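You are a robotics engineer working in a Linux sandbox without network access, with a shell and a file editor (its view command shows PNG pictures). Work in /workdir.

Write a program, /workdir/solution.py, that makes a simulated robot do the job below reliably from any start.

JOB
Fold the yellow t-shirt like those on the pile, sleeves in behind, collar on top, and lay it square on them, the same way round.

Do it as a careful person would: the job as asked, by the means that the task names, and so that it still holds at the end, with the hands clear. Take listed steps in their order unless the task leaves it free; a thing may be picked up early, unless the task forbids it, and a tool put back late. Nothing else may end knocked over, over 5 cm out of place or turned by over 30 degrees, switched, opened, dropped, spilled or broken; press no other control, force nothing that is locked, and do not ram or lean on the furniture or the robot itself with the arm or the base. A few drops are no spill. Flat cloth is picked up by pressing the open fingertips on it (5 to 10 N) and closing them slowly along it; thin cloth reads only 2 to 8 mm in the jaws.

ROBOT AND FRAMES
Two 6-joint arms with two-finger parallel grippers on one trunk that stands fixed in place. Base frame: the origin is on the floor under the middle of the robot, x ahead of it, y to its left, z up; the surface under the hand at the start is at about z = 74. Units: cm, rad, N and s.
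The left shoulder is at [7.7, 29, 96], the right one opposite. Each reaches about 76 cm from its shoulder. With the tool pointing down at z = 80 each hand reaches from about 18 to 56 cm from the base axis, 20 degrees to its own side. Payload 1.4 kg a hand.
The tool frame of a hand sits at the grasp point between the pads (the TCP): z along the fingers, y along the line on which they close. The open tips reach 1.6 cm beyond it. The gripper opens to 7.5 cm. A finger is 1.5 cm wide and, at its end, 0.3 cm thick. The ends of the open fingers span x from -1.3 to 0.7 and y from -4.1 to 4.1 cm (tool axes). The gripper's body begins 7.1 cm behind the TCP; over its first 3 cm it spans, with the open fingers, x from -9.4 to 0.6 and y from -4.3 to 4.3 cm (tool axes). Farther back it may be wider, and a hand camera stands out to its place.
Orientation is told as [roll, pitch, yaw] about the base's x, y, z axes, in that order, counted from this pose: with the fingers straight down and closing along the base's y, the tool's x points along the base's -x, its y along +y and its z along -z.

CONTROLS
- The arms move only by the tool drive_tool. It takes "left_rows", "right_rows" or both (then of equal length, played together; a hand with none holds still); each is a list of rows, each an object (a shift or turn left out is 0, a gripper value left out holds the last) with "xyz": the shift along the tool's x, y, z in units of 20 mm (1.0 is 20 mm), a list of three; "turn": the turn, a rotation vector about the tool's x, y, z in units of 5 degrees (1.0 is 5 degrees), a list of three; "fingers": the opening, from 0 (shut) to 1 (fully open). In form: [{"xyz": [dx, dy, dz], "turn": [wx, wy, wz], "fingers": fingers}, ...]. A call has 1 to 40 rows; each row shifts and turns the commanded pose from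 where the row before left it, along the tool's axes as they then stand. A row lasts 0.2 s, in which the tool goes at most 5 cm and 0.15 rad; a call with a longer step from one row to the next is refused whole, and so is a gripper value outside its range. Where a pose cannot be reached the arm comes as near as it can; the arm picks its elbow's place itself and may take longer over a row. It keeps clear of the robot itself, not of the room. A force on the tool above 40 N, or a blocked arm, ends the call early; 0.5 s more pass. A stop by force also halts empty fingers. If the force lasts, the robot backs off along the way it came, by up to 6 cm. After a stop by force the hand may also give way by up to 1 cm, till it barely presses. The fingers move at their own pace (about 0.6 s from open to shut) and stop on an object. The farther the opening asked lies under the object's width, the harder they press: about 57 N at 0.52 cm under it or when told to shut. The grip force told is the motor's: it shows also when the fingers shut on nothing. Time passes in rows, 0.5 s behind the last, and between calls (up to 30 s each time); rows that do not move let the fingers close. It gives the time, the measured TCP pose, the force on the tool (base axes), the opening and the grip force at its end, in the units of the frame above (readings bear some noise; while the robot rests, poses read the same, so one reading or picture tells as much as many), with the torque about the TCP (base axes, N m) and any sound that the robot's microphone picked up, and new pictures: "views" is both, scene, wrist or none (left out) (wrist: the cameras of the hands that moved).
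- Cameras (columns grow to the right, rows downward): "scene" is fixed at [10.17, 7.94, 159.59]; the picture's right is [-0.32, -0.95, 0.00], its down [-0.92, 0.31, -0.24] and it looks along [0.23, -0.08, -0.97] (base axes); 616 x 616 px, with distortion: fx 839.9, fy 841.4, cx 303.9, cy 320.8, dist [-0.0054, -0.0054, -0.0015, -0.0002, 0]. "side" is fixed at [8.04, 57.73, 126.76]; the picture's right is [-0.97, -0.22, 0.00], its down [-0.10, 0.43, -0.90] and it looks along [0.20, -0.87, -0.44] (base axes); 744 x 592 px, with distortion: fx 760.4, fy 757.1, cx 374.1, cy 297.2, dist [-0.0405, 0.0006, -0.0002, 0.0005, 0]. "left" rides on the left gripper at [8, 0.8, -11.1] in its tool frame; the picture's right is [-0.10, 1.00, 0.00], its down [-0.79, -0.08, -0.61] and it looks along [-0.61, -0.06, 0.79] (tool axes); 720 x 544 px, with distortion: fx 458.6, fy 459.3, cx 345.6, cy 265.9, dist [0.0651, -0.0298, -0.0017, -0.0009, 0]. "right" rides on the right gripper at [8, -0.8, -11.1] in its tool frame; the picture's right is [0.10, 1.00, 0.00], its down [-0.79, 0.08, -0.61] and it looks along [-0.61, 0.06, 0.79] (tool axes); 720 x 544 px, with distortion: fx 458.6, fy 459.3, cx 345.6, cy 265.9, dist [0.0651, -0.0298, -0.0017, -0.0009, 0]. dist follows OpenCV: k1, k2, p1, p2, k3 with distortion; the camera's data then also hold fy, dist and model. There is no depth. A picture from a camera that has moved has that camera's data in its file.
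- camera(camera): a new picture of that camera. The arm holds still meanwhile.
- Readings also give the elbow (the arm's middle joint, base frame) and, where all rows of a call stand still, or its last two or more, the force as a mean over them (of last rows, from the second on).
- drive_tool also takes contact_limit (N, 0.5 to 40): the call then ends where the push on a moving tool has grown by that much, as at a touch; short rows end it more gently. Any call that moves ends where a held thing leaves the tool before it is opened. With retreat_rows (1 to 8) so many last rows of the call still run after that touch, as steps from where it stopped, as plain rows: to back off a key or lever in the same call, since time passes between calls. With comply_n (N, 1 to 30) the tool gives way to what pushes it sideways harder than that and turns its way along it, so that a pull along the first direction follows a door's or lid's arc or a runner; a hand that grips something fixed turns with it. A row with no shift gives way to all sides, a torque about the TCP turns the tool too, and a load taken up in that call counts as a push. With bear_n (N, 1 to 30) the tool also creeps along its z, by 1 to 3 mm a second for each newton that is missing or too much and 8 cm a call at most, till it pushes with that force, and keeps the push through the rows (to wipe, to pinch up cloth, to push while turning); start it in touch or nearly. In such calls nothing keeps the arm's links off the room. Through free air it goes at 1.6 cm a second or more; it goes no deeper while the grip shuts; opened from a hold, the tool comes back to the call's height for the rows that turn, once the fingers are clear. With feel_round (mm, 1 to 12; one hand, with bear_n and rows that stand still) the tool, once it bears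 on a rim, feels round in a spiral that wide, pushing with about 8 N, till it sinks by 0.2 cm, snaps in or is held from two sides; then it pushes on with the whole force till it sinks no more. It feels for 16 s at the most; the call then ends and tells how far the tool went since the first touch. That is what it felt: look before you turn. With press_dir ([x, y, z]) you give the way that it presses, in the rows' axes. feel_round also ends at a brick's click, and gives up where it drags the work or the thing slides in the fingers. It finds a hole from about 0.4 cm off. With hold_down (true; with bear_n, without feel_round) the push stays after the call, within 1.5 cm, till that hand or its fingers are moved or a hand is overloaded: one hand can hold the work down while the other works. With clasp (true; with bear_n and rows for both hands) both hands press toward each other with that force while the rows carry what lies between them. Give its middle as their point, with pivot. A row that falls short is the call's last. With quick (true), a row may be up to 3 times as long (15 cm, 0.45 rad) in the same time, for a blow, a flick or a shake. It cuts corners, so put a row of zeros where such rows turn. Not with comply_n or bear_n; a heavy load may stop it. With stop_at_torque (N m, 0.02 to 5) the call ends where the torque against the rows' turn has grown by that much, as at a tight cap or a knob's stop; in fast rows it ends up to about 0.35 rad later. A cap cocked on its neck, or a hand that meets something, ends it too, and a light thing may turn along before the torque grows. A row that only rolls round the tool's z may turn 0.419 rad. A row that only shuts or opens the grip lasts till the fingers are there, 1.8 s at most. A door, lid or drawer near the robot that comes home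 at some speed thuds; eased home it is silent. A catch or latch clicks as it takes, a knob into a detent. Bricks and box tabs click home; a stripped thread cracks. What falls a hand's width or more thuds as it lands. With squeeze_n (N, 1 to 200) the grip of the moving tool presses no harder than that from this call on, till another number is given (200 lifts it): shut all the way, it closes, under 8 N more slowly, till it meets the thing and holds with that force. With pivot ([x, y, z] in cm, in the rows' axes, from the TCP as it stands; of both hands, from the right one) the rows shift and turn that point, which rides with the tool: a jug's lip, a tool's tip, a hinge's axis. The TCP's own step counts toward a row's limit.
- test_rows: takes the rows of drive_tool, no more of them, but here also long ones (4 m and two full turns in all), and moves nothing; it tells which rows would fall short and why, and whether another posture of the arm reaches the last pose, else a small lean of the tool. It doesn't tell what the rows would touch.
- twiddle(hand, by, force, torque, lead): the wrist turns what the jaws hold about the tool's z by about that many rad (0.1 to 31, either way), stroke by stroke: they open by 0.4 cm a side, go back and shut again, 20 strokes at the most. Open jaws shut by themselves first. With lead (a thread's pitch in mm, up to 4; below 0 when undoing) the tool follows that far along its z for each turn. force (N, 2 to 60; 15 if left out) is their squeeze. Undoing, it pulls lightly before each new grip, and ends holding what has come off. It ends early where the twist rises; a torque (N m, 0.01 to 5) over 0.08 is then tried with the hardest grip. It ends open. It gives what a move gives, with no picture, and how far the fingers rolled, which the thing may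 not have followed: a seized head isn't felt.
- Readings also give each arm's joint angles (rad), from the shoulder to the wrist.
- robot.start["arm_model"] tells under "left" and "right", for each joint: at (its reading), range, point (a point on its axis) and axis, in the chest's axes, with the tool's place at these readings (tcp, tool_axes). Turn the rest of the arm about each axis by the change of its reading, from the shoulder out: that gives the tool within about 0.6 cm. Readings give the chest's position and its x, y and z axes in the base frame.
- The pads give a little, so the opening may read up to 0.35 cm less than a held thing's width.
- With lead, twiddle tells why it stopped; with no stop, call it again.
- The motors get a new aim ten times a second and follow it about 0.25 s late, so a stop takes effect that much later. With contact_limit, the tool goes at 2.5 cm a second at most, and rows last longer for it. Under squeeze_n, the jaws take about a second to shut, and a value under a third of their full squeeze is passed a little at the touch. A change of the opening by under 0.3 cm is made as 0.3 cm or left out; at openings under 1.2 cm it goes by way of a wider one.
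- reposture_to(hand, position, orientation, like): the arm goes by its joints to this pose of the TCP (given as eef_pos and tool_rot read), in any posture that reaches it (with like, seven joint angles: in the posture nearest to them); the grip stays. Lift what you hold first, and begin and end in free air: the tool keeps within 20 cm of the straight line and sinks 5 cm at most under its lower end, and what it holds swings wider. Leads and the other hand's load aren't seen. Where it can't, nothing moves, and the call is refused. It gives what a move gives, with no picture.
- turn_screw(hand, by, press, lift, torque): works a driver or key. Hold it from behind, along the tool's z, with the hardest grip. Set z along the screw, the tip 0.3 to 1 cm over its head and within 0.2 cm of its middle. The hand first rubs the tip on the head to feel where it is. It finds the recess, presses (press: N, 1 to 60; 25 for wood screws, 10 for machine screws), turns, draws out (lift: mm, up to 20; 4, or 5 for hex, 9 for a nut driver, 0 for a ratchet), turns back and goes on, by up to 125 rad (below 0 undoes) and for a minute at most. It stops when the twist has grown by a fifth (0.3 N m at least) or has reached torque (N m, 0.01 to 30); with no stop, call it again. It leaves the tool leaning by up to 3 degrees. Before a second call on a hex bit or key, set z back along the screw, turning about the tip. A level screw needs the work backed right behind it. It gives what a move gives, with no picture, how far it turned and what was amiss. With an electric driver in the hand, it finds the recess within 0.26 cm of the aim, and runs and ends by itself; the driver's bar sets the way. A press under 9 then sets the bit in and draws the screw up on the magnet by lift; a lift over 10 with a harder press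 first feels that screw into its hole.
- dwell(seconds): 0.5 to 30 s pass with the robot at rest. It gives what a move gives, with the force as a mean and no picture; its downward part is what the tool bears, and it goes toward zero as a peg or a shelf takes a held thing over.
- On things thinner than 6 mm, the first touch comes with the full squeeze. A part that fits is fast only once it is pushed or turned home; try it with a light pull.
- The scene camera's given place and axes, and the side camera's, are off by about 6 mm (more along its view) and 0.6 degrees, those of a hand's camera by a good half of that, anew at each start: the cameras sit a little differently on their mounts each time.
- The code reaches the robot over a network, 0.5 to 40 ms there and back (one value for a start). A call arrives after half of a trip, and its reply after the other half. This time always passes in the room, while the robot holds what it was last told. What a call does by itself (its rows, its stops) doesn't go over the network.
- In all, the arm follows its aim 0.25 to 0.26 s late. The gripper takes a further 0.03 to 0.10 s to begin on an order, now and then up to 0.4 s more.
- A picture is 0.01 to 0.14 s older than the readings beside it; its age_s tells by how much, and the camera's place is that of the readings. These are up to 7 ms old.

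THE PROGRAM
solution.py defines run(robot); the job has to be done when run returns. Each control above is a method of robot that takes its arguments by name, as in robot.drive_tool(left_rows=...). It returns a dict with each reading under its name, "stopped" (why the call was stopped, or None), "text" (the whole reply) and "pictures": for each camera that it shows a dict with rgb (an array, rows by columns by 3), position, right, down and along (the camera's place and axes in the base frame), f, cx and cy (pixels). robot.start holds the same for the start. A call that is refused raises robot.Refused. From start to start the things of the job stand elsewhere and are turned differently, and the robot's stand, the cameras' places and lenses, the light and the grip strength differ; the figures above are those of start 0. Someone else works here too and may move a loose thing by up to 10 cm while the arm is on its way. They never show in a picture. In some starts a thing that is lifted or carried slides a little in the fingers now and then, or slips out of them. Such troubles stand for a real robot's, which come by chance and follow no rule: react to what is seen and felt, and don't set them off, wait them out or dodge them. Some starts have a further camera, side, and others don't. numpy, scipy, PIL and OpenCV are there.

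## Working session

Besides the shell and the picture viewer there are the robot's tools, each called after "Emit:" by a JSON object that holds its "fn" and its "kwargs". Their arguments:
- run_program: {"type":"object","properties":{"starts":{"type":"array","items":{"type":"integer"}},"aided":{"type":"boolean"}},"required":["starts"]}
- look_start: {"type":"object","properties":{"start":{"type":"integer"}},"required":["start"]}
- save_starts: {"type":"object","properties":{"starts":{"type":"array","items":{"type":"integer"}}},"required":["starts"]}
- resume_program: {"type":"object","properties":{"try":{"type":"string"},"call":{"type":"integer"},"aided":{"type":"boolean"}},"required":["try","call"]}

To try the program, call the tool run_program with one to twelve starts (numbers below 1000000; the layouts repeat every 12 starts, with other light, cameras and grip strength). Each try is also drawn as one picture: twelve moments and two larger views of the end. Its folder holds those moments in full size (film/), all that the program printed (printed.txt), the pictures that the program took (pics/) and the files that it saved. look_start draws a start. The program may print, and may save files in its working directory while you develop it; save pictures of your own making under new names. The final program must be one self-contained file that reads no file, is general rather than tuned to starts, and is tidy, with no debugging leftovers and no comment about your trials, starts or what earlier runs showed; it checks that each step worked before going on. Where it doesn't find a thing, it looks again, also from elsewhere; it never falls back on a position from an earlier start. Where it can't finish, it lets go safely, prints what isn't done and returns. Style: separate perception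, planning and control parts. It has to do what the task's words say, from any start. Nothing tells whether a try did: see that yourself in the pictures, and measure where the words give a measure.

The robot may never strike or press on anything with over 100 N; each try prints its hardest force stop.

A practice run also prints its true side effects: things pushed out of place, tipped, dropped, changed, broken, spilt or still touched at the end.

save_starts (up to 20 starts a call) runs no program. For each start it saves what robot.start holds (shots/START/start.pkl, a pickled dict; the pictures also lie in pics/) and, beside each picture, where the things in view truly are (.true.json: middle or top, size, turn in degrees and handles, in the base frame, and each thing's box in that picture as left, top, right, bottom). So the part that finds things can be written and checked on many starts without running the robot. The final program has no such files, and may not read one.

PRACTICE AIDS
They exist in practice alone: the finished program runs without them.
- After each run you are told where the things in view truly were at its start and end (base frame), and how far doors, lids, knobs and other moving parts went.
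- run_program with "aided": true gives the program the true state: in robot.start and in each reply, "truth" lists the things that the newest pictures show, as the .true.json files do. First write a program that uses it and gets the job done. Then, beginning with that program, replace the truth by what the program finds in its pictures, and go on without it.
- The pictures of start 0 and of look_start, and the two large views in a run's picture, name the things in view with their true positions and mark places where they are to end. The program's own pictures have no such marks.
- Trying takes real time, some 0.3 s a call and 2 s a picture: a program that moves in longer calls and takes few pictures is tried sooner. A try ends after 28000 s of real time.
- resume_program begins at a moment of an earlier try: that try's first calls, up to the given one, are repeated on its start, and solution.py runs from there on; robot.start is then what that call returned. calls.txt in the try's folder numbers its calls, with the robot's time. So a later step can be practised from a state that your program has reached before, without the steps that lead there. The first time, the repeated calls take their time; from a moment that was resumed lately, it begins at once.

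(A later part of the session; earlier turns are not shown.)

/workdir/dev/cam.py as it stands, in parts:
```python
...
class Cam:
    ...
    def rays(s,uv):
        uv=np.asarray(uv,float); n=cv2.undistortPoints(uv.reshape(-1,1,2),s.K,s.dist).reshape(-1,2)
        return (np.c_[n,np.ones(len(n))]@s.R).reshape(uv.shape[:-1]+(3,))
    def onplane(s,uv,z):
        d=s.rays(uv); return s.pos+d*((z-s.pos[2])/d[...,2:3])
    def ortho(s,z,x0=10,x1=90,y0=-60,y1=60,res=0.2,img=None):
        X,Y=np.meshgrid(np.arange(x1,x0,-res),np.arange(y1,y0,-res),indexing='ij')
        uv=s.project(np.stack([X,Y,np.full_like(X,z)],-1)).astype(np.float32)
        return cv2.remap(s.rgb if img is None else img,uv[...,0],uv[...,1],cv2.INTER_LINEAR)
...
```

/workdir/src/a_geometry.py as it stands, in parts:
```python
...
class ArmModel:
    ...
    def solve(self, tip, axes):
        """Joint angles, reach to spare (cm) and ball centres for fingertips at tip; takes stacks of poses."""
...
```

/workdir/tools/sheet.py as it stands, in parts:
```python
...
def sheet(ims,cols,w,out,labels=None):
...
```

View /workdir/v/a.jpg

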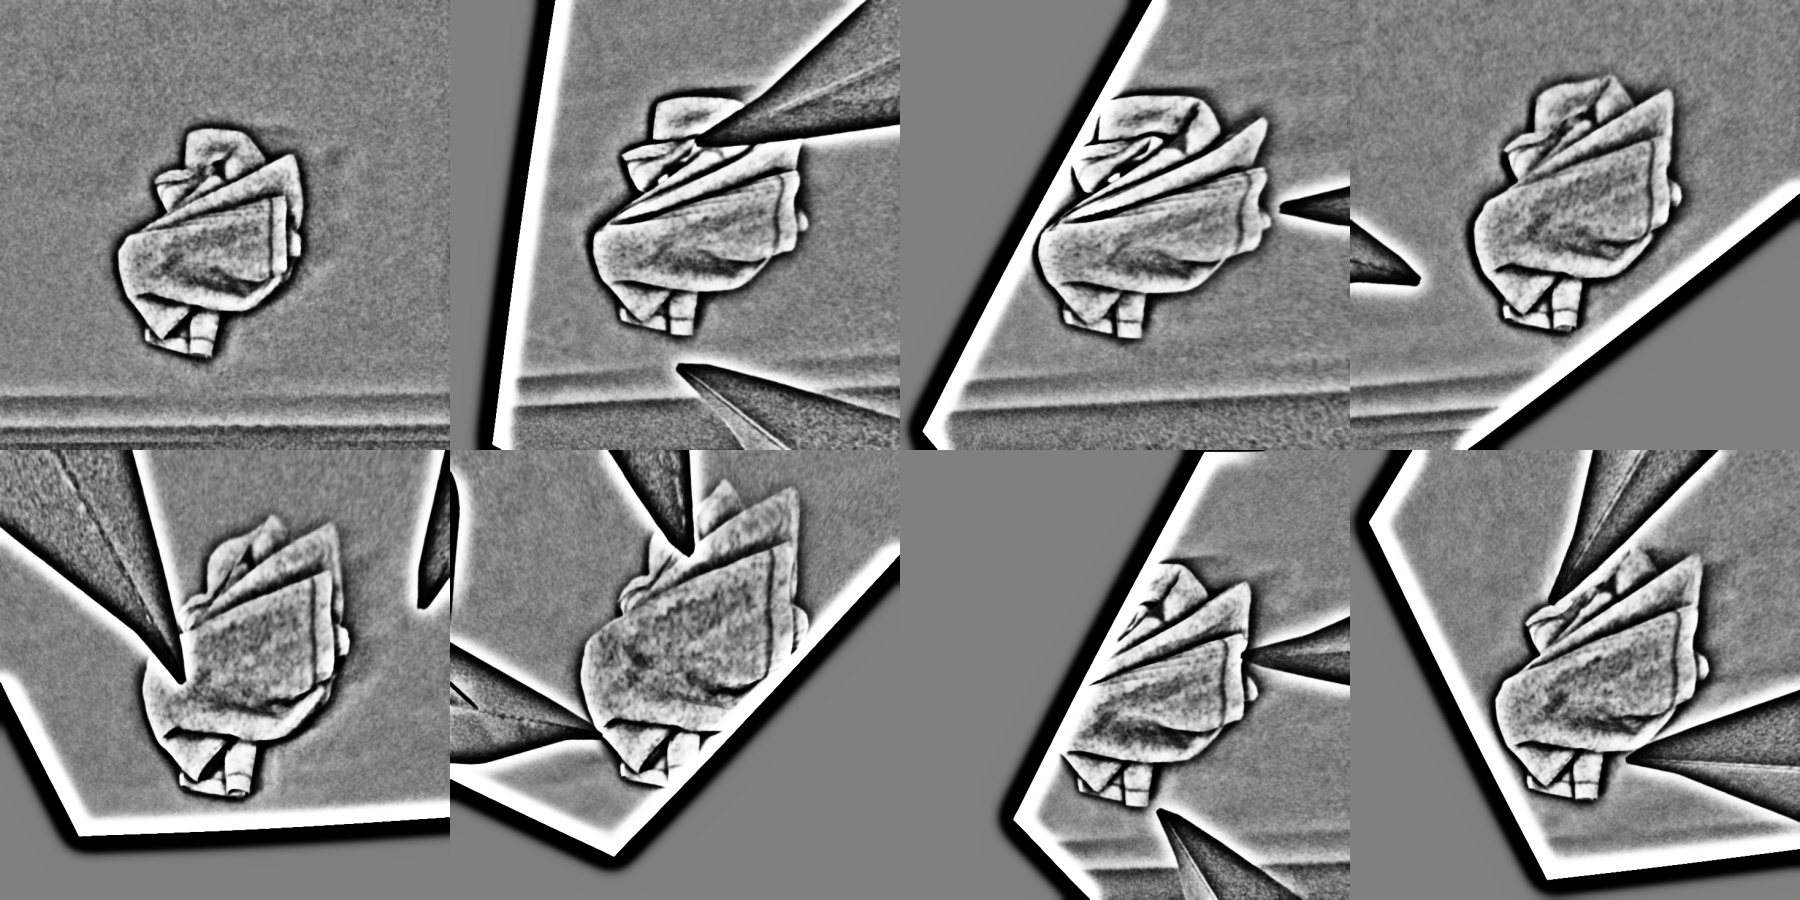

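```bash
cd /workdir; cat > dev/ba.py <<'E'
import pickle,sys,cv2,numpy as np,time
sys.path.insert(0,'/workdir/dev')
from cam import *
from scipy.optimize import least_squares
from scipy.spatial.transform import Rotation as R
from scipy.sparse import lil_matrix
np.set_printoptions(precision=1,suppress=True,linewidth=200)
FD=np.diag([-1.,1,-1])
def load(st):
    out,tr=pickle.load(open(f'/workdir/runs/015_start{st}/calib.pkl','rb')); M=pickle.load(open(f'/workdir/runs/015_start{st}/match.pkl','rb'))
    C=[Cam(o[1]) for o in out]
    I=[];J=[];A=[];B=[]
    rng=np.random.default_rng(0)
    for (i,j),(a,b) in M.items():
        k=rng.permutation(len(a))[:25]
        I+=[i]*len(k);J+=[j]*len(k);A.append(C[i].rays(a[k]));B.append(C[j].rays(b[k]))
    I,J=np.array(I),np.array(J);A=np.concatenate(A);B=np.concatenate(B)
    A/=np.linalg.norm(A,axis=1)[:,None];B/=np.linalg.norm(B,axis=1)[:,None]
    pos=np.array([c.pos for c in C]); tcp=np.array([o[2][o[0]+'_eef_pos'] if o[2] else c.pos for o,c in zip(out,C)])
    ax=np.array([R.from_euler('xyz',o[2][o[0]+'_tool_rot']).as_matrix()@FD if o[2] else np.eye(3) for o in out])
    return out,tr,C,I,J,A,B,pos,tcp,ax
def epi(Rm,P,I,J,A,B):
    a=np.einsum('nij,nj->ni',Rm[I],A); b=np.einsum('nij,nj->ni',Rm[J],B); t=P[J]-P[I]
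    na=np.cross(t,a); nb=np.cross(t,b)
    return (na*b).sum(1)/np.sqrt((na**2).sum(1)+(nb**2).sum(1))*500
if __name__=='__main__':
  for st in (0,1,3):
    out,tr,C,I,J,A,B,pos,tcp,ax=load(st); n=len(C)
    sig=np.tile([0.07]*3+[0.5]*3,(n,1)); sig[0,:3]=0.008
    def f(x):
        x=x.reshape(n,6); Rm=R.from_rotvec(x[:,:3]).as_matrix(); P=tcp+np.einsum('nij,nj->ni',Rm,pos-tcp)+x[:,3:]
        r=epi(Rm,P,I,J,A,B); r=np.sign(r)*np.sqrt(np.log1p((r/sc)**2))*sc
        return np.r_[r,(x/sig).ravel()]
    S=lil_matrix((len(I)+6*n,6*n))
    for k in range(6):
        S[np.arange(len(I)),I*6+k]=1;S[np.arange(len(I)),J*6+k]=1
    S[len(I)+np.arange(6*n),np.arange(6*n)]=1
    x=np.zeros(6*n)
    for sc in (20,3,0.7):
        for it in range(8):
            r=f(x); Jm=np.array([(f(x+1e-5*e)-r)/1e-5 for e in np.eye(6*n)]).T
            x=x-np.linalg.solve(Jm.T@Jm,Jm.T@r)
    x=x.reshape(n,6); r=f(x.ravel())[:len(I)]
    print('start',st,'median res',np.median(np.abs(r)))
    for i in range(n):
        o=out[i]; q=np.array(o[2][o[0]+'_joint angles']) if o[2] else np.zeros(7)
        print(i,o[0][0],'rot base',np.degrees(x[i,:3]),'tool',np.degrees(ax[i].T@x[i,:3]),'t',x[i,3:],'q',np.delete(q,2),((I==i)|(J==i)).sum())
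    pickle.dump(x,open(f'/workdir/runs/015_start{st}/free.pkl','wb'))
E
time python3 dev/ba.py
```

```text
start 0 median res 0.22538799772724608
0 s rot base [-0.3  0.   0.5] tool [-0.3  0.   0.5] t [ 0.3 -0.4  0.6] q [0. 0. 0. 0. 0. 0.] 589
1 l rot base [ 3.4  3.3 -3.2] tool [3.3 3.  3.7] t [ 0.1  0.  -0.1] q [ 0.7  0.3  1.4  1.4  1.7 -0.9] 328
2 l rot base [ 3.3  2.1 -3. ] tool [3.8 1.8 2.5] t [-0.1 -0.5 -0.2] q [ 0.5 -0.1  1.9  1.1  1.4 -1.4] 280
3 l rot base [ 2.3  1.7 -3.1] tool [-3.5  1.2  2. ] t [-0.3 -0.8 -0.4] q [ 0.1 -0.4  2.   1.3  1.   0.9] 547
4 l rot base [ 5.7  2.7 -3.3] tool [-5.3  3.   3.6] t [ 0.6  1.1 -0.5] q [1.  0.  1.9 0.9 1.6 1. ] 473
5 l rot base [ 5.6  2.4 -3.3] tool [-5.8 -0.8  3.6] t [-0.4  0.8 -0.9] q [ 0.6 -0.   2.4  0.2  1.4  1.5] 415
6 l rot base [ 5.6  2.7 -3.1] tool [4.2 3.3 4.5] t [ 0.9  0.8 -0.4] q [ 1.   0.4  1.6  0.9  1.8 -0.9] 451
7 l rot base [ 5.1  3.4 -3.8] tool [-0.1  4.9  5.3] t [0.8 1.  0.2] q [ 1.   0.5  1.5  1.1  1.8 -0. ] 567
8 l rot base [ 1.9  1.2 -2.5] tool [-1.5  2.6  1.5] t [-0.4 -0.2  0.2] q [ 0.2  0.2  1.9  1.1  1.1 -0. ] 356
9 l rot base [ 7.8  2.7 -2.4] tool [-3.8  4.2  6.5] t [1.2 1.2 0.2] q [1.3 0.4 1.7 1.1 2.1 0.7] 314
10 l rot base [ 4.4 -0.9 -0.7] tool [2.1 3.8 1.5] t [-0.5  0.  -0.1] q [ 0.6  0.2  2.2  0.3  1.2 -1.5] 38
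11 l rot base [ 7.1  1.1 -3. ] tool [-4.8  3.1  5.4] t [ 0.4  0.6 -0.7] q [ 0.9 -0.6  2.5  0.6  1.7  0.8] 196
12 l rot base [ 6.7  3.2 -3.5] tool [-5.7  0.5  5.9] t [ 0.6  1.9 -1. ] q [1.  0.5 1.4 1.  1.9 1.6] 522
13 l rot base [ 2.7  1.3 -2.4] tool [2.7 1.8 2. ] t [-0.1 -1.  -0.2] q [ 0.3 -0.6  2.4  1.   1.2 -1.3] 222
14 l rot base [ 6.8  2.5 -3.3] tool [2.3 4.4 6.3] t [ 1.   0.2 -0.5] q [ 1.   0.4  1.3  1.2  2.  -0.6] 508
15 l rot base [ 2.5  1.6 -2.9] tool [-2.9  2.1  2. ] t [-0.4 -0.5 -0.2] q [ 0.1 -0.4  2.4  0.9  1.1  0.6] 300
16 l rot base [ 3.9  2.2 -3.3] tool [-2.5  3.9  3.1] t [ 0.1  0.3 -0.4] q [ 0.7 -0.1  1.8  1.2  1.4  0.4] 501
17 r rot base [-0.4 -0.9  0.9] tool [ 0.8  0.4 -1. ] t [-0.1 -0.4  0.2] q [ 0.7  0.6  1.3  1.3  1.3 -0.7] 387
18 r rot base [-0.6 -0.   2. ] tool [ 0.9  0.  -1.9] t [-0.7  0.   0.4] q [0.6 0.7 1.1 1.4 1.5 0.6] 632
19 r rot base [-0.2  0.3  0.5] tool [-0.4 -0.2 -0.4] t [-0.2 -0.  -0.1] q [ 0.4 -0.2  1.8  0.9  1.5 -1.4] 337
20 r rot base [-1.2 -0.1  1. ] tool [ 0.8  0.4 -1.2] t [-0.4 -0.4  0.4] q [0.7 0.  2.4 0.3 1.5 0.6] 259
21 r rot base [-0.2 -0.2  0.6] tool [ 0.   0.  -0.7] t [-0.1 -0.4  0.4] q [ 0.8  0.2  2.1  0.4  1.6 -0.9] 361
22 r rot base [ 0.2 -0.7  1.1] tool [ 0.8  0.  -1. ] t [-0.  -0.1  0.5] q [ 1.   0.4  1.7  1.   1.7 -1.1] 479
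23 r rot base [-0.4 -0.3  1.5] tool [ 0.2 -0.4 -1.6] t [ 0.1 -0.4  0.4] q [ 1.  -0.2  2.2  0.8  1.9 -0.8] 487
24 r rot base [-0.5 -0.7  1.6] tool [ 0.9 -0.3 -1.6] t [-0.3 -0.5  0.5] q [1.  0.9 0.9 1.4 1.6 0.3] 546
25 r rot base [-0.7  0.4  1.5] tool [ 0.8  0.3 -1.5] t [-0.5 -0.2  0.4] q [0.6 0.4 1.8 0.9 1.6 0.9] 351
26 r rot base [-0.4 -0.5  1.2] tool [-0.   0.9 -1. ] t [ 0.  -0.1  0.2] q [ 0.6  0.6  1.4  1.4  1.3 -1.5] 222
27 r rot base [-0.4 -0.1  1.3] tool [-0.2  0.  -1.4] t [ 0.1 -0.5  0. ] q [ 0.8 -0.2  2.   1.   1.7 -0.4] 539
28 r rot base [-0.4  0.6  0.9] tool [-0.6  0.3 -0.9] t [0.3 0.  0.2] q [ 0.7 -0.4  2.1  1.   1.7 -0.5] 355
29 r rot base [-0.9 -0.7  0.9] tool [ 0.5  0.2 -1.3] t [ 0.  -0.6  0. ] q [ 1.1 -0.5  2.   1.1  1.6  0.5] 503
30 r rot base [ 0.  -0.7  1.4] tool [ 0.6 -0.8 -1.2] t [-0.5 -0.4  0.4] q [ 1.   0.7  1.   1.3  1.9 -0.1] 511
31 r rot base [-0.7  0.4  1.7] tool [ 1.2 -0.2 -1.5] t [-0.6  0.1  0.2] q [0.4 0.3 1.6 1.3 1.3 1.3] 601
32 r rot base [-0.4  0.3  0.7] tool [-0.3  0.5 -0.6] t [-0.6 -0.4  0.1] q [ 0.6  0.4  1.8  0.5  1.4 -0.3] 399
start 1 median res 0.17135771030324612
0 s rot base [0.1 0.2 0.1] tool [0.1 0.2 0.1] t [ 0.4 -0.3  0.1] q [0. 0. 0. 0. 0. 0.] 547
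1 l rot base [-0.3  2.7 -1.9] tool [0.9 2.6 1.8] t [-1.  -0.4 -0.2] q [1.2 0.1 1.9 1.  2.1 1.3] 435
2 l rot base [-2.8 -0.2 -0.2] tool [ 2.3 -1.4 -0.6] t [-0.3 -0.9 -0.2] q [1.  0.  1.8 1.1 1.8 0.5] 571
3 l rot base [-1.4  0.2 -0.3] tool [-0.2 -1.4 -0.5] t [-0.2 -0.5  0. ] q [ 0.8  0.   1.8  0.9  2.  -1.2] 377
4 l rot base [ 1.  -2.4 -2.2] tool [-0.8 -1.6  2.9] t [0.3 0.6 0.1] q [ 0.  -0.1  2.   0.9  1.3 -0.2] 432
5 l rot base [ 0.5  1.  -1.8] tool [ 1.7 -0.4  1.2] t [-0.6  0.3 -0.1] q [ 0.8 -0.1  2.7 -0.4  1.9 -0.6] 113
6 l rot base [-2.3  0.5 -0.8] tool [-0.6 -2.2 -1. ] t [-0.1 -0.5  0. ] q [ 1.   0.3  2.2  0.2  2.2 -1.2] 417
7 l rot base [-0.1 -4.9  0. ] tool [-4.4  1.8  1. ] t [ 1.2 -0.  -0.1] q [ 0.3  0.4  1.4  1.3  1.4 -1.7] 163
8 l rot base [-1.   0.5 -4.5] tool [ 3.  -0.1  3.5] t [-0.5 -0.4  0.1] q [ 0.9 -0.2  2.2  0.8  1.8  0.4] 444
9 l rot base [-1.6 -1.7  0.1] tool [-0.2 -2.3 -0.5] t [ 0.5 -0.2  0.2] q [ 0.4 -0.4  1.9  1.1  1.6 -0.4] 446
10 l rot base [-0.5 -2.2 -0.6] tool [-2.1 -0.1  1. ] t [ 0.6 -0.1 -0.5] q [ 0.5  0.5  1.4  1.2  1.4 -1.2] 302
11 l rot base [-1.6 -0.4 -2.2] tool [1.6 0.9 2. ] t [-0.2 -0.6 -0. ] q [0.7 0.1 1.9 1.  1.6 1.3] 632
12 l rot base [ 0.7 -2.5 -0.7] tool [ 0.7 -1.3  2.3] t [-0.3  0.5 -0.1] q [-0.1 -0.3  2.6  0.6  0.9  0.7] 503
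13 l rot base [-2.6 -0.8 -3.2] tool [3.5 0.9 2.2] t [-0.2 -0.6  0.7] q [ 0.5 -0.6  2.5  0.9  1.5  0.8] 445
14 l rot base [-2.3  0.2 -1.6] tool [ 2.6 -0.3  1.2] t [-0.4 -0.8 -0.2] q [0.9 0.3 1.7 1.  1.7 0.6] 577
15 l rot base [-1.4 -1.   0.2] tool [-1.6 -0.5 -0.5] t [-0.1 -0.8  0.5] q [ 0.7 -0.4  2.2  0.9  1.7 -1.4] 517
16 l rot base [-0.6 -2.  -3.2] tool [2.  0.8 3.2] t [-0.5 -0.3  0.5] q [ 0.8 -0.4  2.3  0.6  1.5  1.3] 588
17 r rot base [ 2.3 -1.3 -0. ] tool [ 2.3 -1.4  0.4] t [0.5 0.6 0.1] q [ 0.7  0.4  1.   1.4  1.6 -1.3] 457
18 r rot base [ 0.5 -1.6  2.2] tool [-0.9  0.3 -2.6] t [ 0.2 -0.4 -0.3] q [ 0.5 -0.1  1.9  0.8  1.1  0.9] 698
19 r rot base [ 1.5 -1.2  0.8] tool [-1.7  0.7 -1.1] t [ 0.2 -0.5  0.1] q [ 0.5 -0.4  1.8  1.1  1.   1.3] 672
20 r rot base [2.3 0.2 0.2] tool [-0.1 -2.1  1.1] t [-0.1  0.8 -0.3] q [ 1.1  0.5  1.5  0.8  2.  -0.6] 528
21 r rot base [ 1.6 -2.6 -0.6] tool [ 2.3 -2.2 -0.1] t [ 1.   0.3 -0.2] q [ 0.4  0.5  1.1  1.2  1.3 -0.8] 336
22 r rot base [3.7 1.3 1.5] tool [ 2.1 -3.3  1.5] t [-0.4  0.9  0.1] q [ 1.2 -0.3  1.7  1.1  2.  -1.4] 715
23 r rot base [ 0.2 -0.1  0.4] tool [ 0.1 -0.3 -0.3] t [-0.6  0.1 -0.1] q [ 0.8  0.1  2.4 -0.1  1.3 -1.4] 316
24 r rot base [1.6 0.5 2.6] tool [-2.7  0.8 -1.4] t [-0.1  0.4  0.1] q [1.2 0.2 1.7 0.9 2.  1.1] 549
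25 r rot base [ 2.1 -0.4 -0.5] tool [ 1.2 -1.7  0.9] t [-0.   1.  -0.2] q [ 0.9  0.5  1.6  0.7  1.6 -1. ] 295
26 r rot base [ 1.2 -1.7  1.6] tool [ 0.5 -2.  -1.6] t [0.7 0.5 0.1] q [ 0.7 -0.3  2.1  0.8  1.5 -0.5] 446
27 r rot base [4.1 0.3 0.8] tool [-1.3 -3.7  1.5] t [ 0.2  0.8 -0.1] q [ 0.9 -0.1  1.6  1.1  1.9 -0.5] 607
28 r rot base [1.  0.2 2. ] tool [-1.5 -0.2 -1.6] t [ 0.  0. -0.] q [1.1 0.  1.8 1.1 1.8 0.7] 512
29 r rot base [ 1.8 -1.5  0.6] tool [-1.5 -1.7 -1. ] t [ 0.3  0.1 -0.1] q [1.1 0.2 1.3 1.2 1.4 0.8] 720
30 r rot base [ 0.3 -0.3  0.5] tool [-0.3 -0.1 -0.5] t [ 0.1 -0.3 -0.3] q [ 0.5 -0.   1.8  1.   1.2  0.4] 615
31 r rot base [ 2.3  1.  -0. ] tool [-1.6 -1.7  0.8] t [-0.   0.5  0.2] q [ 1.  -0.2  2.1  0.8  1.6 -0.1] 512
32 r rot base [2.1 2.1 0.5] tool [-1.9 -1.4  1.8] t [-0.4  0.4  0. ] q [ 1.3 -0.4  2.4  0.5  2.1 -0.4] 539
start 3 median res 0.2520915685438953
0 s rot base [-0.   0.3  1. ] tool [-0.   0.3  1. ] t [-0.1 -0.2 -0.4] q [0. 0. 0. 0. 0. 0.] 434
1 l rot base [ 3.   3.3 -0.1] tool [-0.3  4.  -1.9] t [ 0.5  0.1 -0.6] q [ 0.5  0.9  1.   1.2  1.1 -0.2] 512
2 l rot base [2.5 4.2 0.1] tool [ 0.2  4.3 -2.4] t [ 0.4 -0.3 -0.2] q [ 0.3  0.5  1.4  1.3  1.1 -0.3] 495
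3 l rot base [3.5 2.8 0. ] tool [-4.5  0.  -0.2] t [ 0.3  0.1 -1.1] q [0.6 0.1 1.6 1.1 1.4 1.3] 601
4 l rot base [3.2 2.6 0.2] tool [3.1 2.6 0.9] t [ 1. -0.  0.] q [ 1.   0.   1.7  1.4  1.9 -0.8] 493
5 l rot base [ 4.4  3.5 -0.1] tool [-2.3  4.7  2. ] t [0.8 0.6 0.1] q [0.9 0.6 1.4 1.1 1.9 0.5] 579
6 l rot base [4.  2.8 0.2] tool [-2.3  4.1  1.2] t [ 0.7  0.2 -0.2] q [0.8 0.5 1.3 1.2 1.8 0.3] 559
7 l rot base [ 4.   3.7 -0.3] tool [-4.7  2.5  1.1] t [ 0.2  0.7 -0.4] q [0.7 0.5 1.6 0.8 1.7 1. ] 491
8 l rot base [3.6 4.2 0.5] tool [ 0.7  5.3 -1.3] t [ 0.6 -0.1 -0.3] q [ 0.5 -0.   2.   0.8  1.3 -0.4] 439
9 l rot base [ 4.1  3.  -0.1] tool [-4.8  0.6  1.3] t [ 0.3  0.8 -0.4] q [0.8 0.4 1.8 0.8 1.8 1.3] 282
10 l rot base [3.4 4.5 0.5] tool [-1.4  5.  -2.1] t [ 0.4 -0.2 -0.3] q [ 0.4 -0.2  2.3  0.6  1.2  0. ] 202
11 l rot base [3.  3.2 0. ] tool [ 1.1  4.2 -0.1] t [ 0.5  0.1 -0.5] q [ 0.7  0.9  0.9  1.2  1.6 -0.3] 436
12 l rot base [3.2 2.4 0.3] tool [3.8 0.9 1. ] t [ 0.5 -0.4 -0.6] q [ 0.8 -0.1  1.3  1.4  1.9 -1.4] 538
13 l rot base [ 2.9  3.9 -0.4] tool [-2.5  4.1 -1.1] t [ 0.2 -0.1 -0.1] q [0.4 0.2 1.8 1.1 1.2 0.3] 481
14 l rot base [3.2 4.  0.8] tool [ 4.9  1.9 -0.4] t [ 0.1 -0.2 -1.1] q [ 0.5  0.1  2.2  0.1  1.5 -1.4] 367
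15 l rot base [4.7 2.4 0.3] tool [-4.8  2.1  0.9] t [ 1.1 -0.1 -0.6] q [0.9 0.  1.5 1.2 1.7 1. ] 563
16 l rot base [3.9 3.6 0.2] tool [-2.3  4.8  0.1] t [ 0.6  0.7 -0.8] q [0.8 0.7 1.3 0.7 1.6 0.4] 521
17 r rot base [ 2.5 -3.1 -1.1] tool [ 2.3 -3.3  0.9] t [-0.4 -0.6  0.5] q [ 0.4 -0.3  2.3  0.6  1.4 -0.7] 209
18 r rot base [ 1.9 -3.4  0.1] tool [ 0.8 -3.7 -0.9] t [ 0.3 -0.4 -0. ] q [ 0.5 -0.1  1.7  1.3  1.3 -0.3] 283
19 r rot base [ 4.5 -1.7  0.3] tool [-1.9 -4.2  1.3] t [-1.2  0.5  0.2] q [1.  0.6 1.1 1.4 1.9 0.2] 603
20 r rot base [ 2.6 -1.4  0.2] tool [-2.9  0.8 -0.1] t [-0.4  0.4  0.3] q [0.7 0.6 1.2 1.4 1.6 1.5] 548
21 r rot base [ 1.6 -1.2 -0. ] tool [ 1.8 -0.8 -0.3] t [0.  0.2 0.1] q [ 0.6  0.7  1.2  1.   1.3 -1.5] 15
22 r rot base [ 5.2 -0.6  0.4] tool [ 2.6 -3.   3.4] t [-1.6 -0.   1.1] q [ 1.   0.4  2.4 -0.5  2.1 -1.2] 161
23 r rot base [ 1.2 -3.6 -0.2] tool [ 3.  -1.9 -1.4] t [ 0.1 -0.6  0.1] q [ 0.4 -0.1  2.   1.1  1.1 -0.9] 206
24 r rot base [ 2.7 -2.2 -0.2] tool [-3.2 -1.3  0.1] t [-0.4 -0.2  0.7] q [ 0.6 -0.   2.   0.7  1.4  0.9] 452
25 r rot base [ 2.1 -2.2 -0.7] tool [-1.3 -2.8  0.1] t [-0.2 -0.2  0.4] q [0.5 0.1 1.7 0.9 1.3 0.2] 491
26 r rot base [ 1.  -1.5  0.1] tool [-1.6  0.1 -0.9] t [-0.7 -0.5  0.3] q [0.2 0.  2.4 0.  0.8 1.2] 518
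27 r rot base [ 3.7 -2.1 -1. ] tool [ 3.8 -1.4  1.4] t [-0.5 -0.4  0.7] q [ 0.5 -0.4  2.3  0.5  1.4 -1.4] 222
28 r rot base [ 2.8 -2.4  0.1] tool [-1.5 -3.4  0. ] t [-0.5  0.2  0.2] q [0.7 0.5 1.2 1.2 1.6 0.2] 557
29 r rot base [ 2.8 -2.8 -0.6] tool [ 2.7 -2.8  0.9] t [-0.6  0.1  0.2] q [ 0.7  0.7  0.9  1.4  1.6 -0.8] 279
30 r rot base [ 4.6 -0.9  0.2] tool [-3.5  1.6  2.6] t [-1.2  0.5  1.3] q [1.  0.4 1.4 0.9 2.1 1.6] 488
31 r rot base [ 2.4 -1.8 -0.8] tool [-2.6 -1.5  0.5] t [-0.5 -0.4  0.8] q [ 0.5 -0.1  2.4  0.1  1.3  0.9] 338
32 r rot base [ 4.6 -2.2 -0.5] tool [ 3.1 -3.6  2.1] t [-0.3 -0.2  0.6] q [ 0.7 -0.6  2.6  0.6  1.7 -1. ] 211
real	0m20.526s
user	0m27.750s
sys	0m0.340s
```

```bash
cd /workdir; cat > dev/ba2.py <<'E'
from ba import *
def chain(model,chest,q):
    pts=np.array(model['point'])+chest; axs=np.array(model['axis'],float); at=np.array(model['at'])
    for k in range(7):
        Rk=R.from_rotvec(axs[k]*(q[k]-at[k])).as_matrix()
        pts[k+1:]=(pts[k+1:]-pts[k])@Rk.T+pts[k]; axs[k+1:]=axs[k+1:]@Rk.T
    return pts,axs
for st in (0,1,3):
    out,tr,C,I,J,A,B,pos,tcp,ax=load(st); n=len(C); S=pickle.load(open(f'/workdir/shots/{st}/start.pkl','rb'))
    free=pickle.load(open(f'/workdir/runs/015_start{st}/free.pkl','rb'))
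    def basis(kinds):
        # returns per view (k,6) twists (rot, translation at tcp), sigma
        cols=[];sig=[];names=[]
        for k in range(6):
            c=np.zeros((n,6)); c[0,k]=1; cols.append(c); sig.append(0.008 if k<3 else 0.5); names.append('s%d'%k)
        for h in('left','right'):
            idx=[i for i in range(n) if out[i][0]==h]
            ch={i:chain(S['arm_model'][h],np.array(S['chest position']),out[i][2][h+'_joint angles']) for i in idx}
            def add(fn,s,name):
                c=np.zeros((n,6))
                for i in idx: c[i]=fn(i)
                cols.append(c); sig.append(s); names.append(h[0]+name)
            tw=lambda i,k:np.r_[ch[i][1][k],np.cross(ch[i][1][k],tcp[i]-ch[i][0][k])]
            if 'q' in kinds:
                for k in (0,1,3,4,5,6): add(lambda i:tw(i,k),0.04,'q%d'%k)
            if 'q2' in kinds: add(lambda i:tw(i,2),0.02,'q2')
            if 'gain' in kinds:
                for k in (0,1,3,4,5,6):
                    m=np.mean([out[i][2][h+'_joint angles'][k] for i in idx])
                    add(lambda i:tw(i,k)*(out[i][2][h+'_joint angles'][k]-m),0.03,'g%d'%k)
            if 'mount' in kinds:
                for k in range(3): add(lambda i:np.r_[ax[i][:,k],np.cross(ax[i][:,k],tcp[i]-pos[i])],0.006,'mr%d'%k)
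                for k in range(3): add(lambda i:np.r_[0,0,0,ax[i][:,k]],0.25,'mt%d'%k)
            if 'base' in kinds:
                for k in range(3): add(lambda i:np.r_[0,0,0,np.eye(3)[k]],0.5,'bt%d'%k)
            if 'tilt' in kinds:
                for k in range(2): add(lambda i:np.r_[np.eye(3)[k],np.cross(np.eye(3)[k],tcp[i]-ch[i][0][0])],0.01,'br%d'%k)
        return np.array(cols),np.array(sig),names
    for kinds in (['q','mount'],['q','mount','base'],['q','mount','base','tilt','q2'],['q','mount','gain'],['q','mount','base','tilt','q2','gain']):
        Bs,sig,names=basis(kinds)
        def f(x):
            y=np.einsum('k,knj->nj',x,Bs); Rm=R.from_rotvec(y[:,:3]).as_matrix(); P=tcp+np.einsum('nij,nj->ni',Rm,pos-tcp)+y[:,3:]
            r=epi(Rm,P,I,J,A,B); r=np.sign(r)*np.sqrt(np.log1p((r/sc)**2))*sc
            return np.r_[r*0.1,x/sig]
        x=np.zeros(len(sig))
        for sc in (20,3):
            for it in range(8):
                r=f(x); Jm=np.array([(f(x+1e-5*e)-r)/1e-5 for e in np.eye(len(x))]).T
                x=x-np.linalg.solve(Jm.T@Jm,Jm.T@r)
        r=f(x)[:len(I)]*10; y=np.einsum('k,knj->nj',x,Bs); d=y-free
        print(st,kinds,'med %.2f'%np.median(np.abs(r)),'rot diff sd',np.degrees(d[1:,:3].std(0)).round(2).tolist(),'t sd',d[1:,3:].std(0).round(2).tolist())
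        if len(kinds)<4: print('   ',' '.join(f"{nm}={(np.degrees(v) if s<0.1 else v):.1f}" for nm,v,s in zip(names,x,sig)))
E
cd dev; time python3 ba2.py
```

```text
0 ['q', 'mount'] med 1.00 rot diff sd [0.77, 0.56, 0.78] t sd [0.3, 0.55, 0.27]
    s0=-0.1 s1=0.1 s2=0.1 s3=-0.2 s4=-0.0 s5=0.2 lq0=-1.1 lq1=-0.4 lq3=1.3 lq4=2.7 lq5=-0.8 lq6=-4.7 lmr0=-0.1 lmr1=0.0 lmr2=-0.0 lmt0=-0.0 lmt1=0.3 lmt2=0.0 rq0=2.1 rq1=0.1 rq3=0.7 rq4=-0.1 rq5=1.0 rq6=-0.2 rmr0=0.0 rmr1=-0.2 rmr2=0.1 rmt0=0.5 rmt1=-0.3 rmt2=-0.7
0 ['q', 'mount', 'base'] med 0.98 rot diff sd [0.64, 0.58, 0.68] t sd [0.29, 0.5, 0.32]
    s0=-0.2 s1=0.1 s2=0.1 s3=-0.1 s4=-0.1 s5=0.2 lq0=-0.8 lq1=-0.6 lq3=1.3 lq4=2.8 lq5=-0.9 lq6=-4.8 lmr0=-0.1 lmr1=0.0 lmr2=-0.0 lmt0=-0.1 lmt1=0.3 lmt2=-0.0 lbt0=0.3 lbt1=-0.1 lbt2=-0.3 rq0=1.4 rq1=0.7 rq3=0.6 rq4=-0.2 rq5=1.0 rq6=-0.3 rmr0=-0.0 rmr1=-0.1 rmr2=0.1 rmt0=0.5 rmt1=-0.3 rmt2=-0.7 rbt0=-0.2 rbt1=0.2 rbt2=0.2
0 ['q', 'mount', 'base', 'tilt', 'q2'] med 0.98 rot diff sd [0.62, 0.57, 0.68] t sd [0.29, 0.49, 0.3]
0 ['q', 'mount', 'gain'] med 0.90 rot diff sd [0.91, 0.67, 0.75] t sd [0.21, 0.5, 0.25]
    s0=-0.2 s1=0.1 s2=0.1 s3=-0.1 s4=-0.1 s5=0.2 lq0=-0.8 lq1=-0.8 lq3=0.8 lq4=3.4 lq5=-0.8 lq6=-4.5 lg0=-0.2 lg1=-0.1 lg3=-0.3 lg4=-0.5 lg5=0.0 lg6=-0.5 lmr0=-0.0 lmr1=0.0 lmr2=-0.0 lmt0=-0.1 lmt1=0.3 lmt2=0.1 rq0=2.1 rq1=-1.4 rq3=0.9 rq4=0.6 rq5=1.0 rq6=-0.2 rg0=-0.8 rg1=-0.1 rg3=-0.8 rg4=-1.2 rg5=-1.9 rg6=-0.3 rmr0=-0.0 rmr1=0.1 rmr2=0.1 rmt0=0.3 rmt1=-0.3 rmt2=-0.3
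0 ['q', 'mount', 'base', 'tilt', 'q2', 'gain'] med 0.86 rot diff sd [0.73, 0.67, 0.62] t sd [0.19, 0.39, 0.28]
1 ['q', 'mount'] med 2.66 rot diff sd [1.36, 1.02, 1.32] t sd [0.4, 0.31, 0.37]
    s0=-0.5 s1=-0.4 s2=0.0 s3=0.3 s4=-0.4 s5=0.0 lq0=-0.0 lq1=-0.1 lq3=0.6 lq4=-4.0 lq5=-1.3 lq6=-3.1 lmr0=0.0 lmr1=-0.3 lmr2=0.0 lmt0=0.1 lmt1=0.2 lmt2=0.1 rq0=-0.4 rq1=-1.9 rq3=4.1 rq4=-5.2 rq5=-0.5 rq6=-0.4 rmr0=0.2 rmr1=-0.8 rmr2=0.1 rmt0=-0.2 rmt1=-0.2 rmt2=-0.1
1 ['q', 'mount', 'base'] med 2.65 rot diff sd [1.39, 1.01, 1.33] t sd [0.33, 0.28, 0.39]
    s0=-0.3 s1=-0.3 s2=0.0 s3=0.3 s4=-0.2 s5=0.0 lq0=-0.5 lq1=-0.1 lq3=0.6 lq4=-4.0 lq5=-1.3 lq6=-3.1 lmr0=0.0 lmr1=-0.3 lmr2=0.0 lmt0=0.1 lmt1=0.2 lmt2=0.1 lbt0=-0.4 lbt1=0.1 lbt2=0.1 rq0=0.1 rq1=-2.1 rq3=4.2 rq4=-5.2 rq5=-0.5 rq6=-0.4 rmr0=0.2 rmr1=-0.8 rmr2=0.1 rmt0=-0.2 rmt1=-0.2 rmt2=-0.1 rbt0=0.2 rbt1=0.1 rbt2=-0.1
1 ['q', 'mount', 'base', 'tilt', 'q2'] med 2.65 rot diff sd [1.39, 1.01, 1.33] t sd [0.34, 0.28, 0.39]
1 ['q', 'mount', 'gain'] med 2.37 rot diff sd [1.42, 1.27, 0.92] t sd [0.56, 0.45, 0.32]
    s0=-0.2 s1=-0.2 s2=0.0 s3=0.1 s4=-0.2 s5=0.0 lq0=-0.6 lq1=-2.7 lq3=-0.2 lq4=-0.5 lq5=-1.3 lq6=-2.6 lg0=0.4 lg1=1.6 lg3=-0.4 lg4=-1.8 lg5=-1.1 lg6=-1.1 lmr0=0.1 lmr1=-0.1 lmr2=-0.0 lmt0=0.0 lmt1=0.1 lmt2=0.4 rq0=0.6 rq1=-3.0 rq3=0.8 rq4=-1.4 rq5=-0.3 rq6=0.3 rg0=-1.9 rg1=2.6 rg3=1.8 rg4=0.5 rg5=-2.6 rg6=-1.2 rmr0=-0.2 rmr1=-0.3 rmr2=0.2 rmt0=-0.4 rmt1=-0.4 rmt2=0.4
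1 ['q', 'mount', 'base', 'tilt', 'q2', 'gain'] med 2.36 rot diff sd [1.61, 1.28, 0.99] t sd [0.55, 0.52, 0.34]
3 ['q', 'mount'] med 0.94 rot diff sd [0.44, 0.73, 0.33] t sd [0.37, 0.29, 0.27]
    s0=1.1 s1=-0.2 s2=0.4 s3=0.2 s4=0.6 s5=-0.2 lq0=-3.5 lq1=0.8 lq3=0.8 lq4=2.4 lq5=0.6 lq6=-0.7 lmr0=0.0 lmr1=-0.1 lmr2=-0.1 lmt0=-0.2 lmt1=0.3 lmt2=-0.3 rq0=3.9 rq1=0.2 rq3=0.6 rq4=-5.4 rq5=0.9 rq6=1.1 rmr0=0.2 rmr1=-0.2 rmr2=0.0 rmt0=0.2 rmt1=0.0 rmt2=-0.3
3 ['q', 'mount', 'base'] med 0.83 rot diff sd [0.43, 0.54, 0.39] t sd [0.27, 0.27, 0.37]
    s0=0.7 s1=-0.2 s2=0.3 s3=0.1 s4=0.4 s5=-0.1 lq0=-1.8 lq1=-0.2 lq3=1.1 lq4=2.4 lq5=0.6 lq6=-0.7 lmr0=0.0 lmr1=-0.1 lmr2=-0.1 lmt0=-0.2 lmt1=0.3 lmt2=-0.2 lbt0=0.6 lbt1=0.1 lbt2=-0.5 rq0=3.0 rq1=0.4 rq3=1.1 rq4=-6.1 rq5=1.1 rq6=1.2 rmr0=0.1 rmr1=-0.1 rmr2=0.0 rmt0=0.2 rmt1=-0.0 rmt2=-0.2 rbt0=-0.7 rbt1=-0.5 rbt2=0.6
3 ['q', 'mount', 'base', 'tilt', 'q2'] med 0.82 rot diff sd [0.38, 0.55, 0.36] t sd [0.27, 0.25, 0.36]
3 ['q', 'mount', 'gain'] med 0.78 rot diff sd [0.35, 0.56, 0.37] t sd [0.34, 0.27, 0.3]
    s0=0.8 s1=-0.1 s2=0.3 s3=0.1 s4=0.5 s5=-0.1 lq0=-2.6 lq1=0.5 lq3=1.0 lq4=2.2 lq5=0.5 lq6=-0.7 lg0=-0.9 lg1=-0.6 lg3=-0.6 lg4=-0.4 lg5=-0.6 lg6=-0.1 lmr0=0.0 lmr1=-0.2 lmr2=-0.1 lmt0=-0.3 lmt1=0.2 lmt2=-0.1 rq0=3.7 rq1=-1.5 rq3=1.8 rq4=-4.8 rq5=1.1 rq6=1.2 rg0=-0.1 rg1=0.4 rg3=-0.9 rg4=-1.1 rg5=-0.6 rg6=-0.1 rmr0=-0.2 rmr1=-0.0 rmr2=0.1 rmt0=-0.1 rmt1=-0.1 rmt2=0.0
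3 ['q', 'mount', 'base', 'tilt', 'q2', 'gain'] med 0.74 rot diff sd [0.36, 0.55, 0.44] t sd [0.26, 0.2, 0.32]
real	0m18.920s
user	0m29.423s
sys	0m0.275s
```

```bash
cd /workdir/dev; python3 - <<'E'
import re
s=open('ba2.py').read()
s=s.replace("            if 'mount' in kinds:","""            if 'back' in kinds:
                def sg(i,k):
                    if i==idx[0]: return 0
                    return np.tanh((out[i][2][h+'_joint angles'][k]-out[i-1][2][h+'_joint angles'][k])/0.02)
                for k in (0,1,3,4,5,6): add(lambda i:tw(i,k)*sg(i,k),0.02,'b%d'%k)
            if 'grav' in kinds:
                def gt(i,k):
                    com=tcp[i]+ax[i]@np.array([-1,0,-12.]); return np.cross(com-ch[i][0][k],[0,0,-1.])@ch[i][1][k]
                for k in (1,3,4,5,6):
                    add(lambda i:tw(i,k)*gt(i,k)/20,0.03,'w%d'%k)
            if 'gsign' in kinds:
                for k in (4,5,6):
                    add(lambda i:tw(i,k)*np.tanh(gt(i,k)/[2,1,0.2][k-4]),0.02,'ws%d'%k)
            if 'pv' in kinds:
                for i0 in idx:
                    for k in (0,1,3,4,5,6): add(lambda i:tw(i,k)*(i==i0),0.01,'v')
            if 'mount' in kinds:""")
s=re.sub(r"for kinds in \(.*\):","for kinds in (['q','mount','back'],['q','mount','grav'],['q','mount','grav','gsign'],['q','mount','grav','gsign','back']):",s)
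s=s.replace("if len(kinds)<4:","if len(kinds)in(3,5):")
open('ba3.py','w').write(s)
E
time python3 ba3.py
```

```text
0 ['q', 'mount', 'back'] med 0.76 rot diff sd [0.81, 0.61, 0.6] t sd [0.26, 0.54, 0.28]
    s0=-0.1 s1=0.1 s2=0.2 s3=-0.1 s4=-0.0 s5=0.2 lq0=-1.5 lq1=-0.1 lq3=0.7 lq4=3.3 lq5=-1.1 lq6=-4.6 lb0=0.0 lb1=-0.3 lb3=-0.2 lb4=-0.1 lb5=-0.0 lb6=-0.3 lmr0=-0.3 lmr1=-0.0 lmr2=0.0 lmt0=-0.0 lmt1=0.2 lmt2=0.0 rq0=1.8 rq1=-0.3 rq3=0.7 rq4=-0.1 rq5=0.8 rq6=-0.5 rb0=-0.1 rb1=0.1 rb3=-0.1 rb4=-0.2 rb5=-0.2 rb6=-0.1 rmr0=0.1 rmr1=0.2 rmr2=0.1 rmt0=0.4 rmt1=-0.2 rmt2=-0.6
0 ['q', 'mount', 'grav'] med 0.91 rot diff sd [0.88, 0.63, 0.79] t sd [0.3, 0.57, 0.25]
    s0=-0.3 s1=0.2 s2=0.0 s3=-0.2 s4=-0.2 s5=0.2 lq0=-0.6 lq1=-0.5 lq3=1.9 lq4=3.1 lq5=-0.8 lq6=-4.4 lw1=-0.1 lw3=-0.9 lw4=1.3 lw5=-0.8 lw6=0.8 lmr0=-0.1 lmr1=-0.0 lmr2=-0.0 lmt0=-0.0 lmt1=0.3 lmt2=0.0 rq0=1.9 rq1=-1.8 rq3=1.0 rq4=-0.1 rq5=1.1 rq6=-0.2 rw1=0.7 rw3=0.4 rw4=-0.6 rw5=1.2 rw6=-0.0 rmr0=-0.1 rmr1=-0.0 rmr2=0.1 rmt0=0.5 rmt1=-0.3 rmt2=-0.7
0 ['q', 'mount', 'grav', 'gsign'] med 0.92 rot diff sd [0.9, 0.64, 0.8] t sd [0.29, 0.57, 0.24]
0 ['q', 'mount', 'grav', 'gsign', 'back'] med 0.70 rot diff sd [0.88, 0.64, 0.61] t sd [0.26, 0.57, 0.23]
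    s0=-0.0 s1=0.1 s2=0.2 s3=-0.1 s4=0.0 s5=0.2 lq0=-1.4 lq1=-0.6 lq3=1.8 lq4=3.4 lq5=-0.9 lq6=-4.5 lb0=0.1 lb1=-0.3 lb3=-0.1 lb4=-0.1 lb5=-0.1 lb6=-0.1 lw1=0.2 lw3=-0.8 lw4=-0.1 lw5=-1.2 lw6=0.4 lws4=0.3 lws5=0.1 lws6=0.1 lmr0=-0.3 lmr1=-0.1 lmr2=0.0 lmt0=0.0 lmt1=0.2 lmt2=0.1 rq0=1.9 rq1=-1.8 rq3=0.5 rq4=-0.4 rq5=0.6 rq6=-0.5 rb0=-0.1 rb1=0.0 rb3=-0.0 rb4=-0.1 rb5=-0.3 rb6=-0.4 rw1=0.7 rw3=0.5 rw4=-0.0 rw5=1.1 rw6=0.4 rws4=0.2 rws5=-0.1 rws6=-0.2 rmr0=0.2 rmr1=0.3 rmr2=0.1 rmt0=0.4 rmt1=-0.3 rmt2=-0.4
1 ['q', 'mount', 'back'] med 1.96 rot diff sd [1.48, 0.91, 0.94] t sd [0.38, 0.27, 0.37]
    s0=-0.3 s1=-0.3 s2=0.1 s3=0.3 s4=-0.2 s5=0.1 lq0=-1.3 lq1=-2.9 lq3=1.6 lq4=-3.2 lq5=-1.9 lq6=-3.1 lb0=0.0 lb1=0.5 lb3=0.1 lb4=-0.3 lb5=-0.4 lb6=-1.3 lmr0=0.1 lmr1=0.3 lmr2=-0.0 lmt0=-0.1 lmt1=0.2 lmt2=-0.2 rq0=0.1 rq1=-1.6 rq3=1.2 rq4=-2.9 rq5=-0.8 rq6=-0.8 rb0=-0.5 rb1=0.4 rb3=0.3 rb4=-0.2 rb5=-0.7 rb6=-0.0 rmr0=1.1 rmr1=-0.5 rmr2=-0.0 rmt0=-0.2 rmt1=0.0 rmt2=-0.1
1 ['q', 'mount', 'grav'] med 2.50 rot diff sd [1.54, 1.25, 1.57] t sd [0.48, 0.38, 0.47]
    s0=-0.4 s1=-0.1 s2=-0.1 s3=0.0 s4=-0.4 s5=0.0 lq0=0.4 lq1=-2.5 lq3=0.5 lq4=-3.9 lq5=-1.3 lq6=-2.7 lw1=1.0 lw3=1.1 lw4=-2.4 lw5=1.3 lw6=2.2 lmr0=0.0 lmr1=-0.4 lmr2=0.0 lmt0=0.1 lmt1=0.1 lmt2=0.0 rq0=0.7 rq1=-3.8 rq3=8.4 rq4=-5.3 rq5=-0.3 rq6=-0.2 rw1=0.3 rw3=-2.4 rw4=0.7 rw5=2.4 rw6=2.7 rmr0=0.0 rmr1=-0.7 rmr2=0.2 rmt0=-0.2 rmt1=-0.3 rmt2=-0.2
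1 ['q', 'mount', 'grav', 'gsign'] med 2.22 rot diff sd [1.59, 1.38, 1.23] t sd [0.53, 0.34, 0.4]
1 ['q', 'mount', 'grav', 'gsign', 'back'] med 1.58 rot diff sd [1.31, 0.8, 1.06] t sd [0.32, 0.24, 0.31]
    s0=-0.3 s1=-0.4 s2=0.0 s3=0.3 s4=-0.3 s5=0.1 lq0=-1.4 lq1=0.5 lq3=0.5 lq4=-2.9 lq5=-2.3 lq6=-3.6 lb0=0.3 lb1=0.7 lb3=-0.4 lb4=-1.1 lb5=-0.3 lb6=-0.3 lw1=-1.5 lw3=0.3 lw4=1.3 lw5=1.5 lw6=-0.4 lws4=-1.2 lws5=0.3 lws6=0.6 lmr0=0.0 lmr1=0.3 lmr2=0.0 lmt0=0.2 lmt1=0.1 lmt2=-0.1 rq0=-0.3 rq1=-1.0 rq3=6.0 rq4=-3.5 rq5=-1.0 rq6=-0.9 rb0=-0.4 rb1=0.1 rb3=0.3 rb4=-0.2 rb5=-0.5 rb6=0.0 rw1=0.2 rw3=-3.6 rw4=2.8 rw5=-0.1 rw6=0.8 rws4=-0.1 rws5=0.6 rws6=0.3 rmr0=1.1 rmr1=-0.2 rmr2=0.0 rmt0=0.0 rmt1=-0.0 rmt2=-0.3
3 ['q', 'mount', 'back'] med 0.84 rot diff sd [0.38, 0.68, 0.29] t sd [0.38, 0.29, 0.27]
    s0=1.1 s1=-0.2 s2=0.4 s3=0.2 s4=0.6 s5=-0.2 lq0=-3.5 lq1=1.0 lq3=0.6 lq4=2.6 lq5=0.5 lq6=-0.9 lb0=-0.0 lb1=-0.0 lb3=-0.0 lb4=-0.1 lb5=-0.1 lb6=-0.4 lmr0=0.0 lmr1=-0.0 lmr2=-0.1 lmt0=-0.3 lmt1=0.3 lmt2=-0.2 rq0=3.7 rq1=0.2 rq3=0.7 rq4=-5.4 rq5=0.9 rq6=1.2 rb0=-0.1 rb1=0.0 rb3=-0.1 rb4=-0.1 rb5=-0.1 rb6=-0.3 rmr0=0.0 rmr1=-0.2 rmr2=0.0 rmt0=0.2 rmt1=-0.1 rmt2=-0.3
3 ['q', 'mount', 'grav'] med 0.83 rot diff sd [0.35, 0.59, 0.33] t sd [0.35, 0.26, 0.29]
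    s0=0.9 s1=-0.1 s2=0.3 s3=0.1 s4=0.6 s5=-0.1 lq0=-3.0 lq1=0.1 lq3=1.4 lq4=2.3 lq5=0.6 lq6=-0.7 lw1=0.0 lw3=-0.2 lw4=0.7 lw5=1.2 lw6=1.1 lmr0=0.0 lmr1=0.0 lmr2=-0.1 lmt0=-0.2 lmt1=0.3 lmt2=-0.1 rq0=3.8 rq1=-1.9 rq3=2.2 rq4=-5.3 rq5=1.1 rq6=1.1 rw1=0.7 rw3=-0.6 rw4=0.8 rw5=0.5 rw6=-0.1 rmr0=-0.0 rmr1=-0.0 rmr2=0.0 rmt0=0.0 rmt1=-0.0 rmt2=-0.2
3 ['q', 'mount', 'grav', 'gsign'] med 0.77 rot diff sd [0.34, 0.57, 0.38] t sd [0.33, 0.25, 0.3]
3 ['q', 'mount', 'grav', 'gsign', 'back'] med 0.72 rot diff sd [0.35, 0.58, 0.38] t sd [0.35, 0.26, 0.28]
    s0=0.9 s1=-0.1 s2=0.3 s3=0.1 s4=0.5 s5=-0.1 lq0=-2.9 lq1=-0.2 lq3=1.6 lq4=2.6 lq5=0.6 lq6=-0.7 lb0=0.0 lb1=-0.1 lb3=-0.0 lb4=-0.1 lb5=-0.0 lb6=-0.3 lw1=0.1 lw3=-0.6 lw4=1.1 lw5=1.6 lw6=0.2 lws4=-0.1 lws5=-0.1 lws6=0.2 lmr0=0.0 lmr1=0.0 lmr2=-0.1 lmt0=-0.2 lmt1=0.2 lmt2=-0.2 rq0=3.7 rq1=-2.4 rq3=2.6 rq4=-5.2 rq5=1.0 rq6=1.1 rb0=-0.1 rb1=0.1 rb3=-0.0 rb4=0.0 rb5=-0.2 rb6=-0.2 rw1=0.8 rw3=-0.8 rw4=1.4 rw5=-0.2 rw6=-0.4 rws4=-0.0 rws5=0.0 rws6=-0.1 rmr0=-0.1 rmr1=-0.1 rmr2=0.1 rmt0=0.0 rmt1=-0.1 rmt2=-0.3
real	0m20.387s
user	0m34.590s
sys	0m0.240s
```

```bash
cd /workdir; cat > dev/t.py <<'E'
import pickle,sys,cv2,numpy as np
sys.path.insert(0,'/workdir/dev');sys.path.insert(0,'/workdir/tools')
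from cam import *; from sheet import sheet
T=[]
for s in range(20):
    S=pickle.load(open(f'/workdir/shots/{s}/start.pkl','rb')); P=S['pictures']
    o=None
    for k in ('side','left','right','scene'):
        if k not in P: continue
        im=Cam(P[k]).ortho(74,0,100,-70,70,0.35)
        hsv=cv2.cvtColor(im,cv2.COLOR_RGB2HSV); ok=(hsv[...,1]>45)&(hsv[...,2]>30)
        if k!='scene': im=(im*0.6).astype(np.uint8)
        if o is None: o=im
        else:
            o[ok|(o.sum(2)==0)]=im[ok|(o.sum(2)==0)]
    px=lambda x,y:(int((70-y)/.35),int((100-x)/.35))
    c=Cam(P['scene']); h,w=c.rgb.shape[:2]; q=c.onplane(np.array([[0,0],[w,0],[w,h],[0,h]],float),74)
    cv2.polylines(o,[np.array([px(*p[:2]) for p in q])],True,(255,255,255),1)
    for y in (30,-30): cv2.circle(o,px(6,y),int(60/.35),(0,255,255),1)
    T.append(o[:,:,::-1].copy())
sheet(T,5,400,'/workdir/v/a.jpg',list(range(20)))
E
python3 dev/t.py
```

```text
(no output)
```

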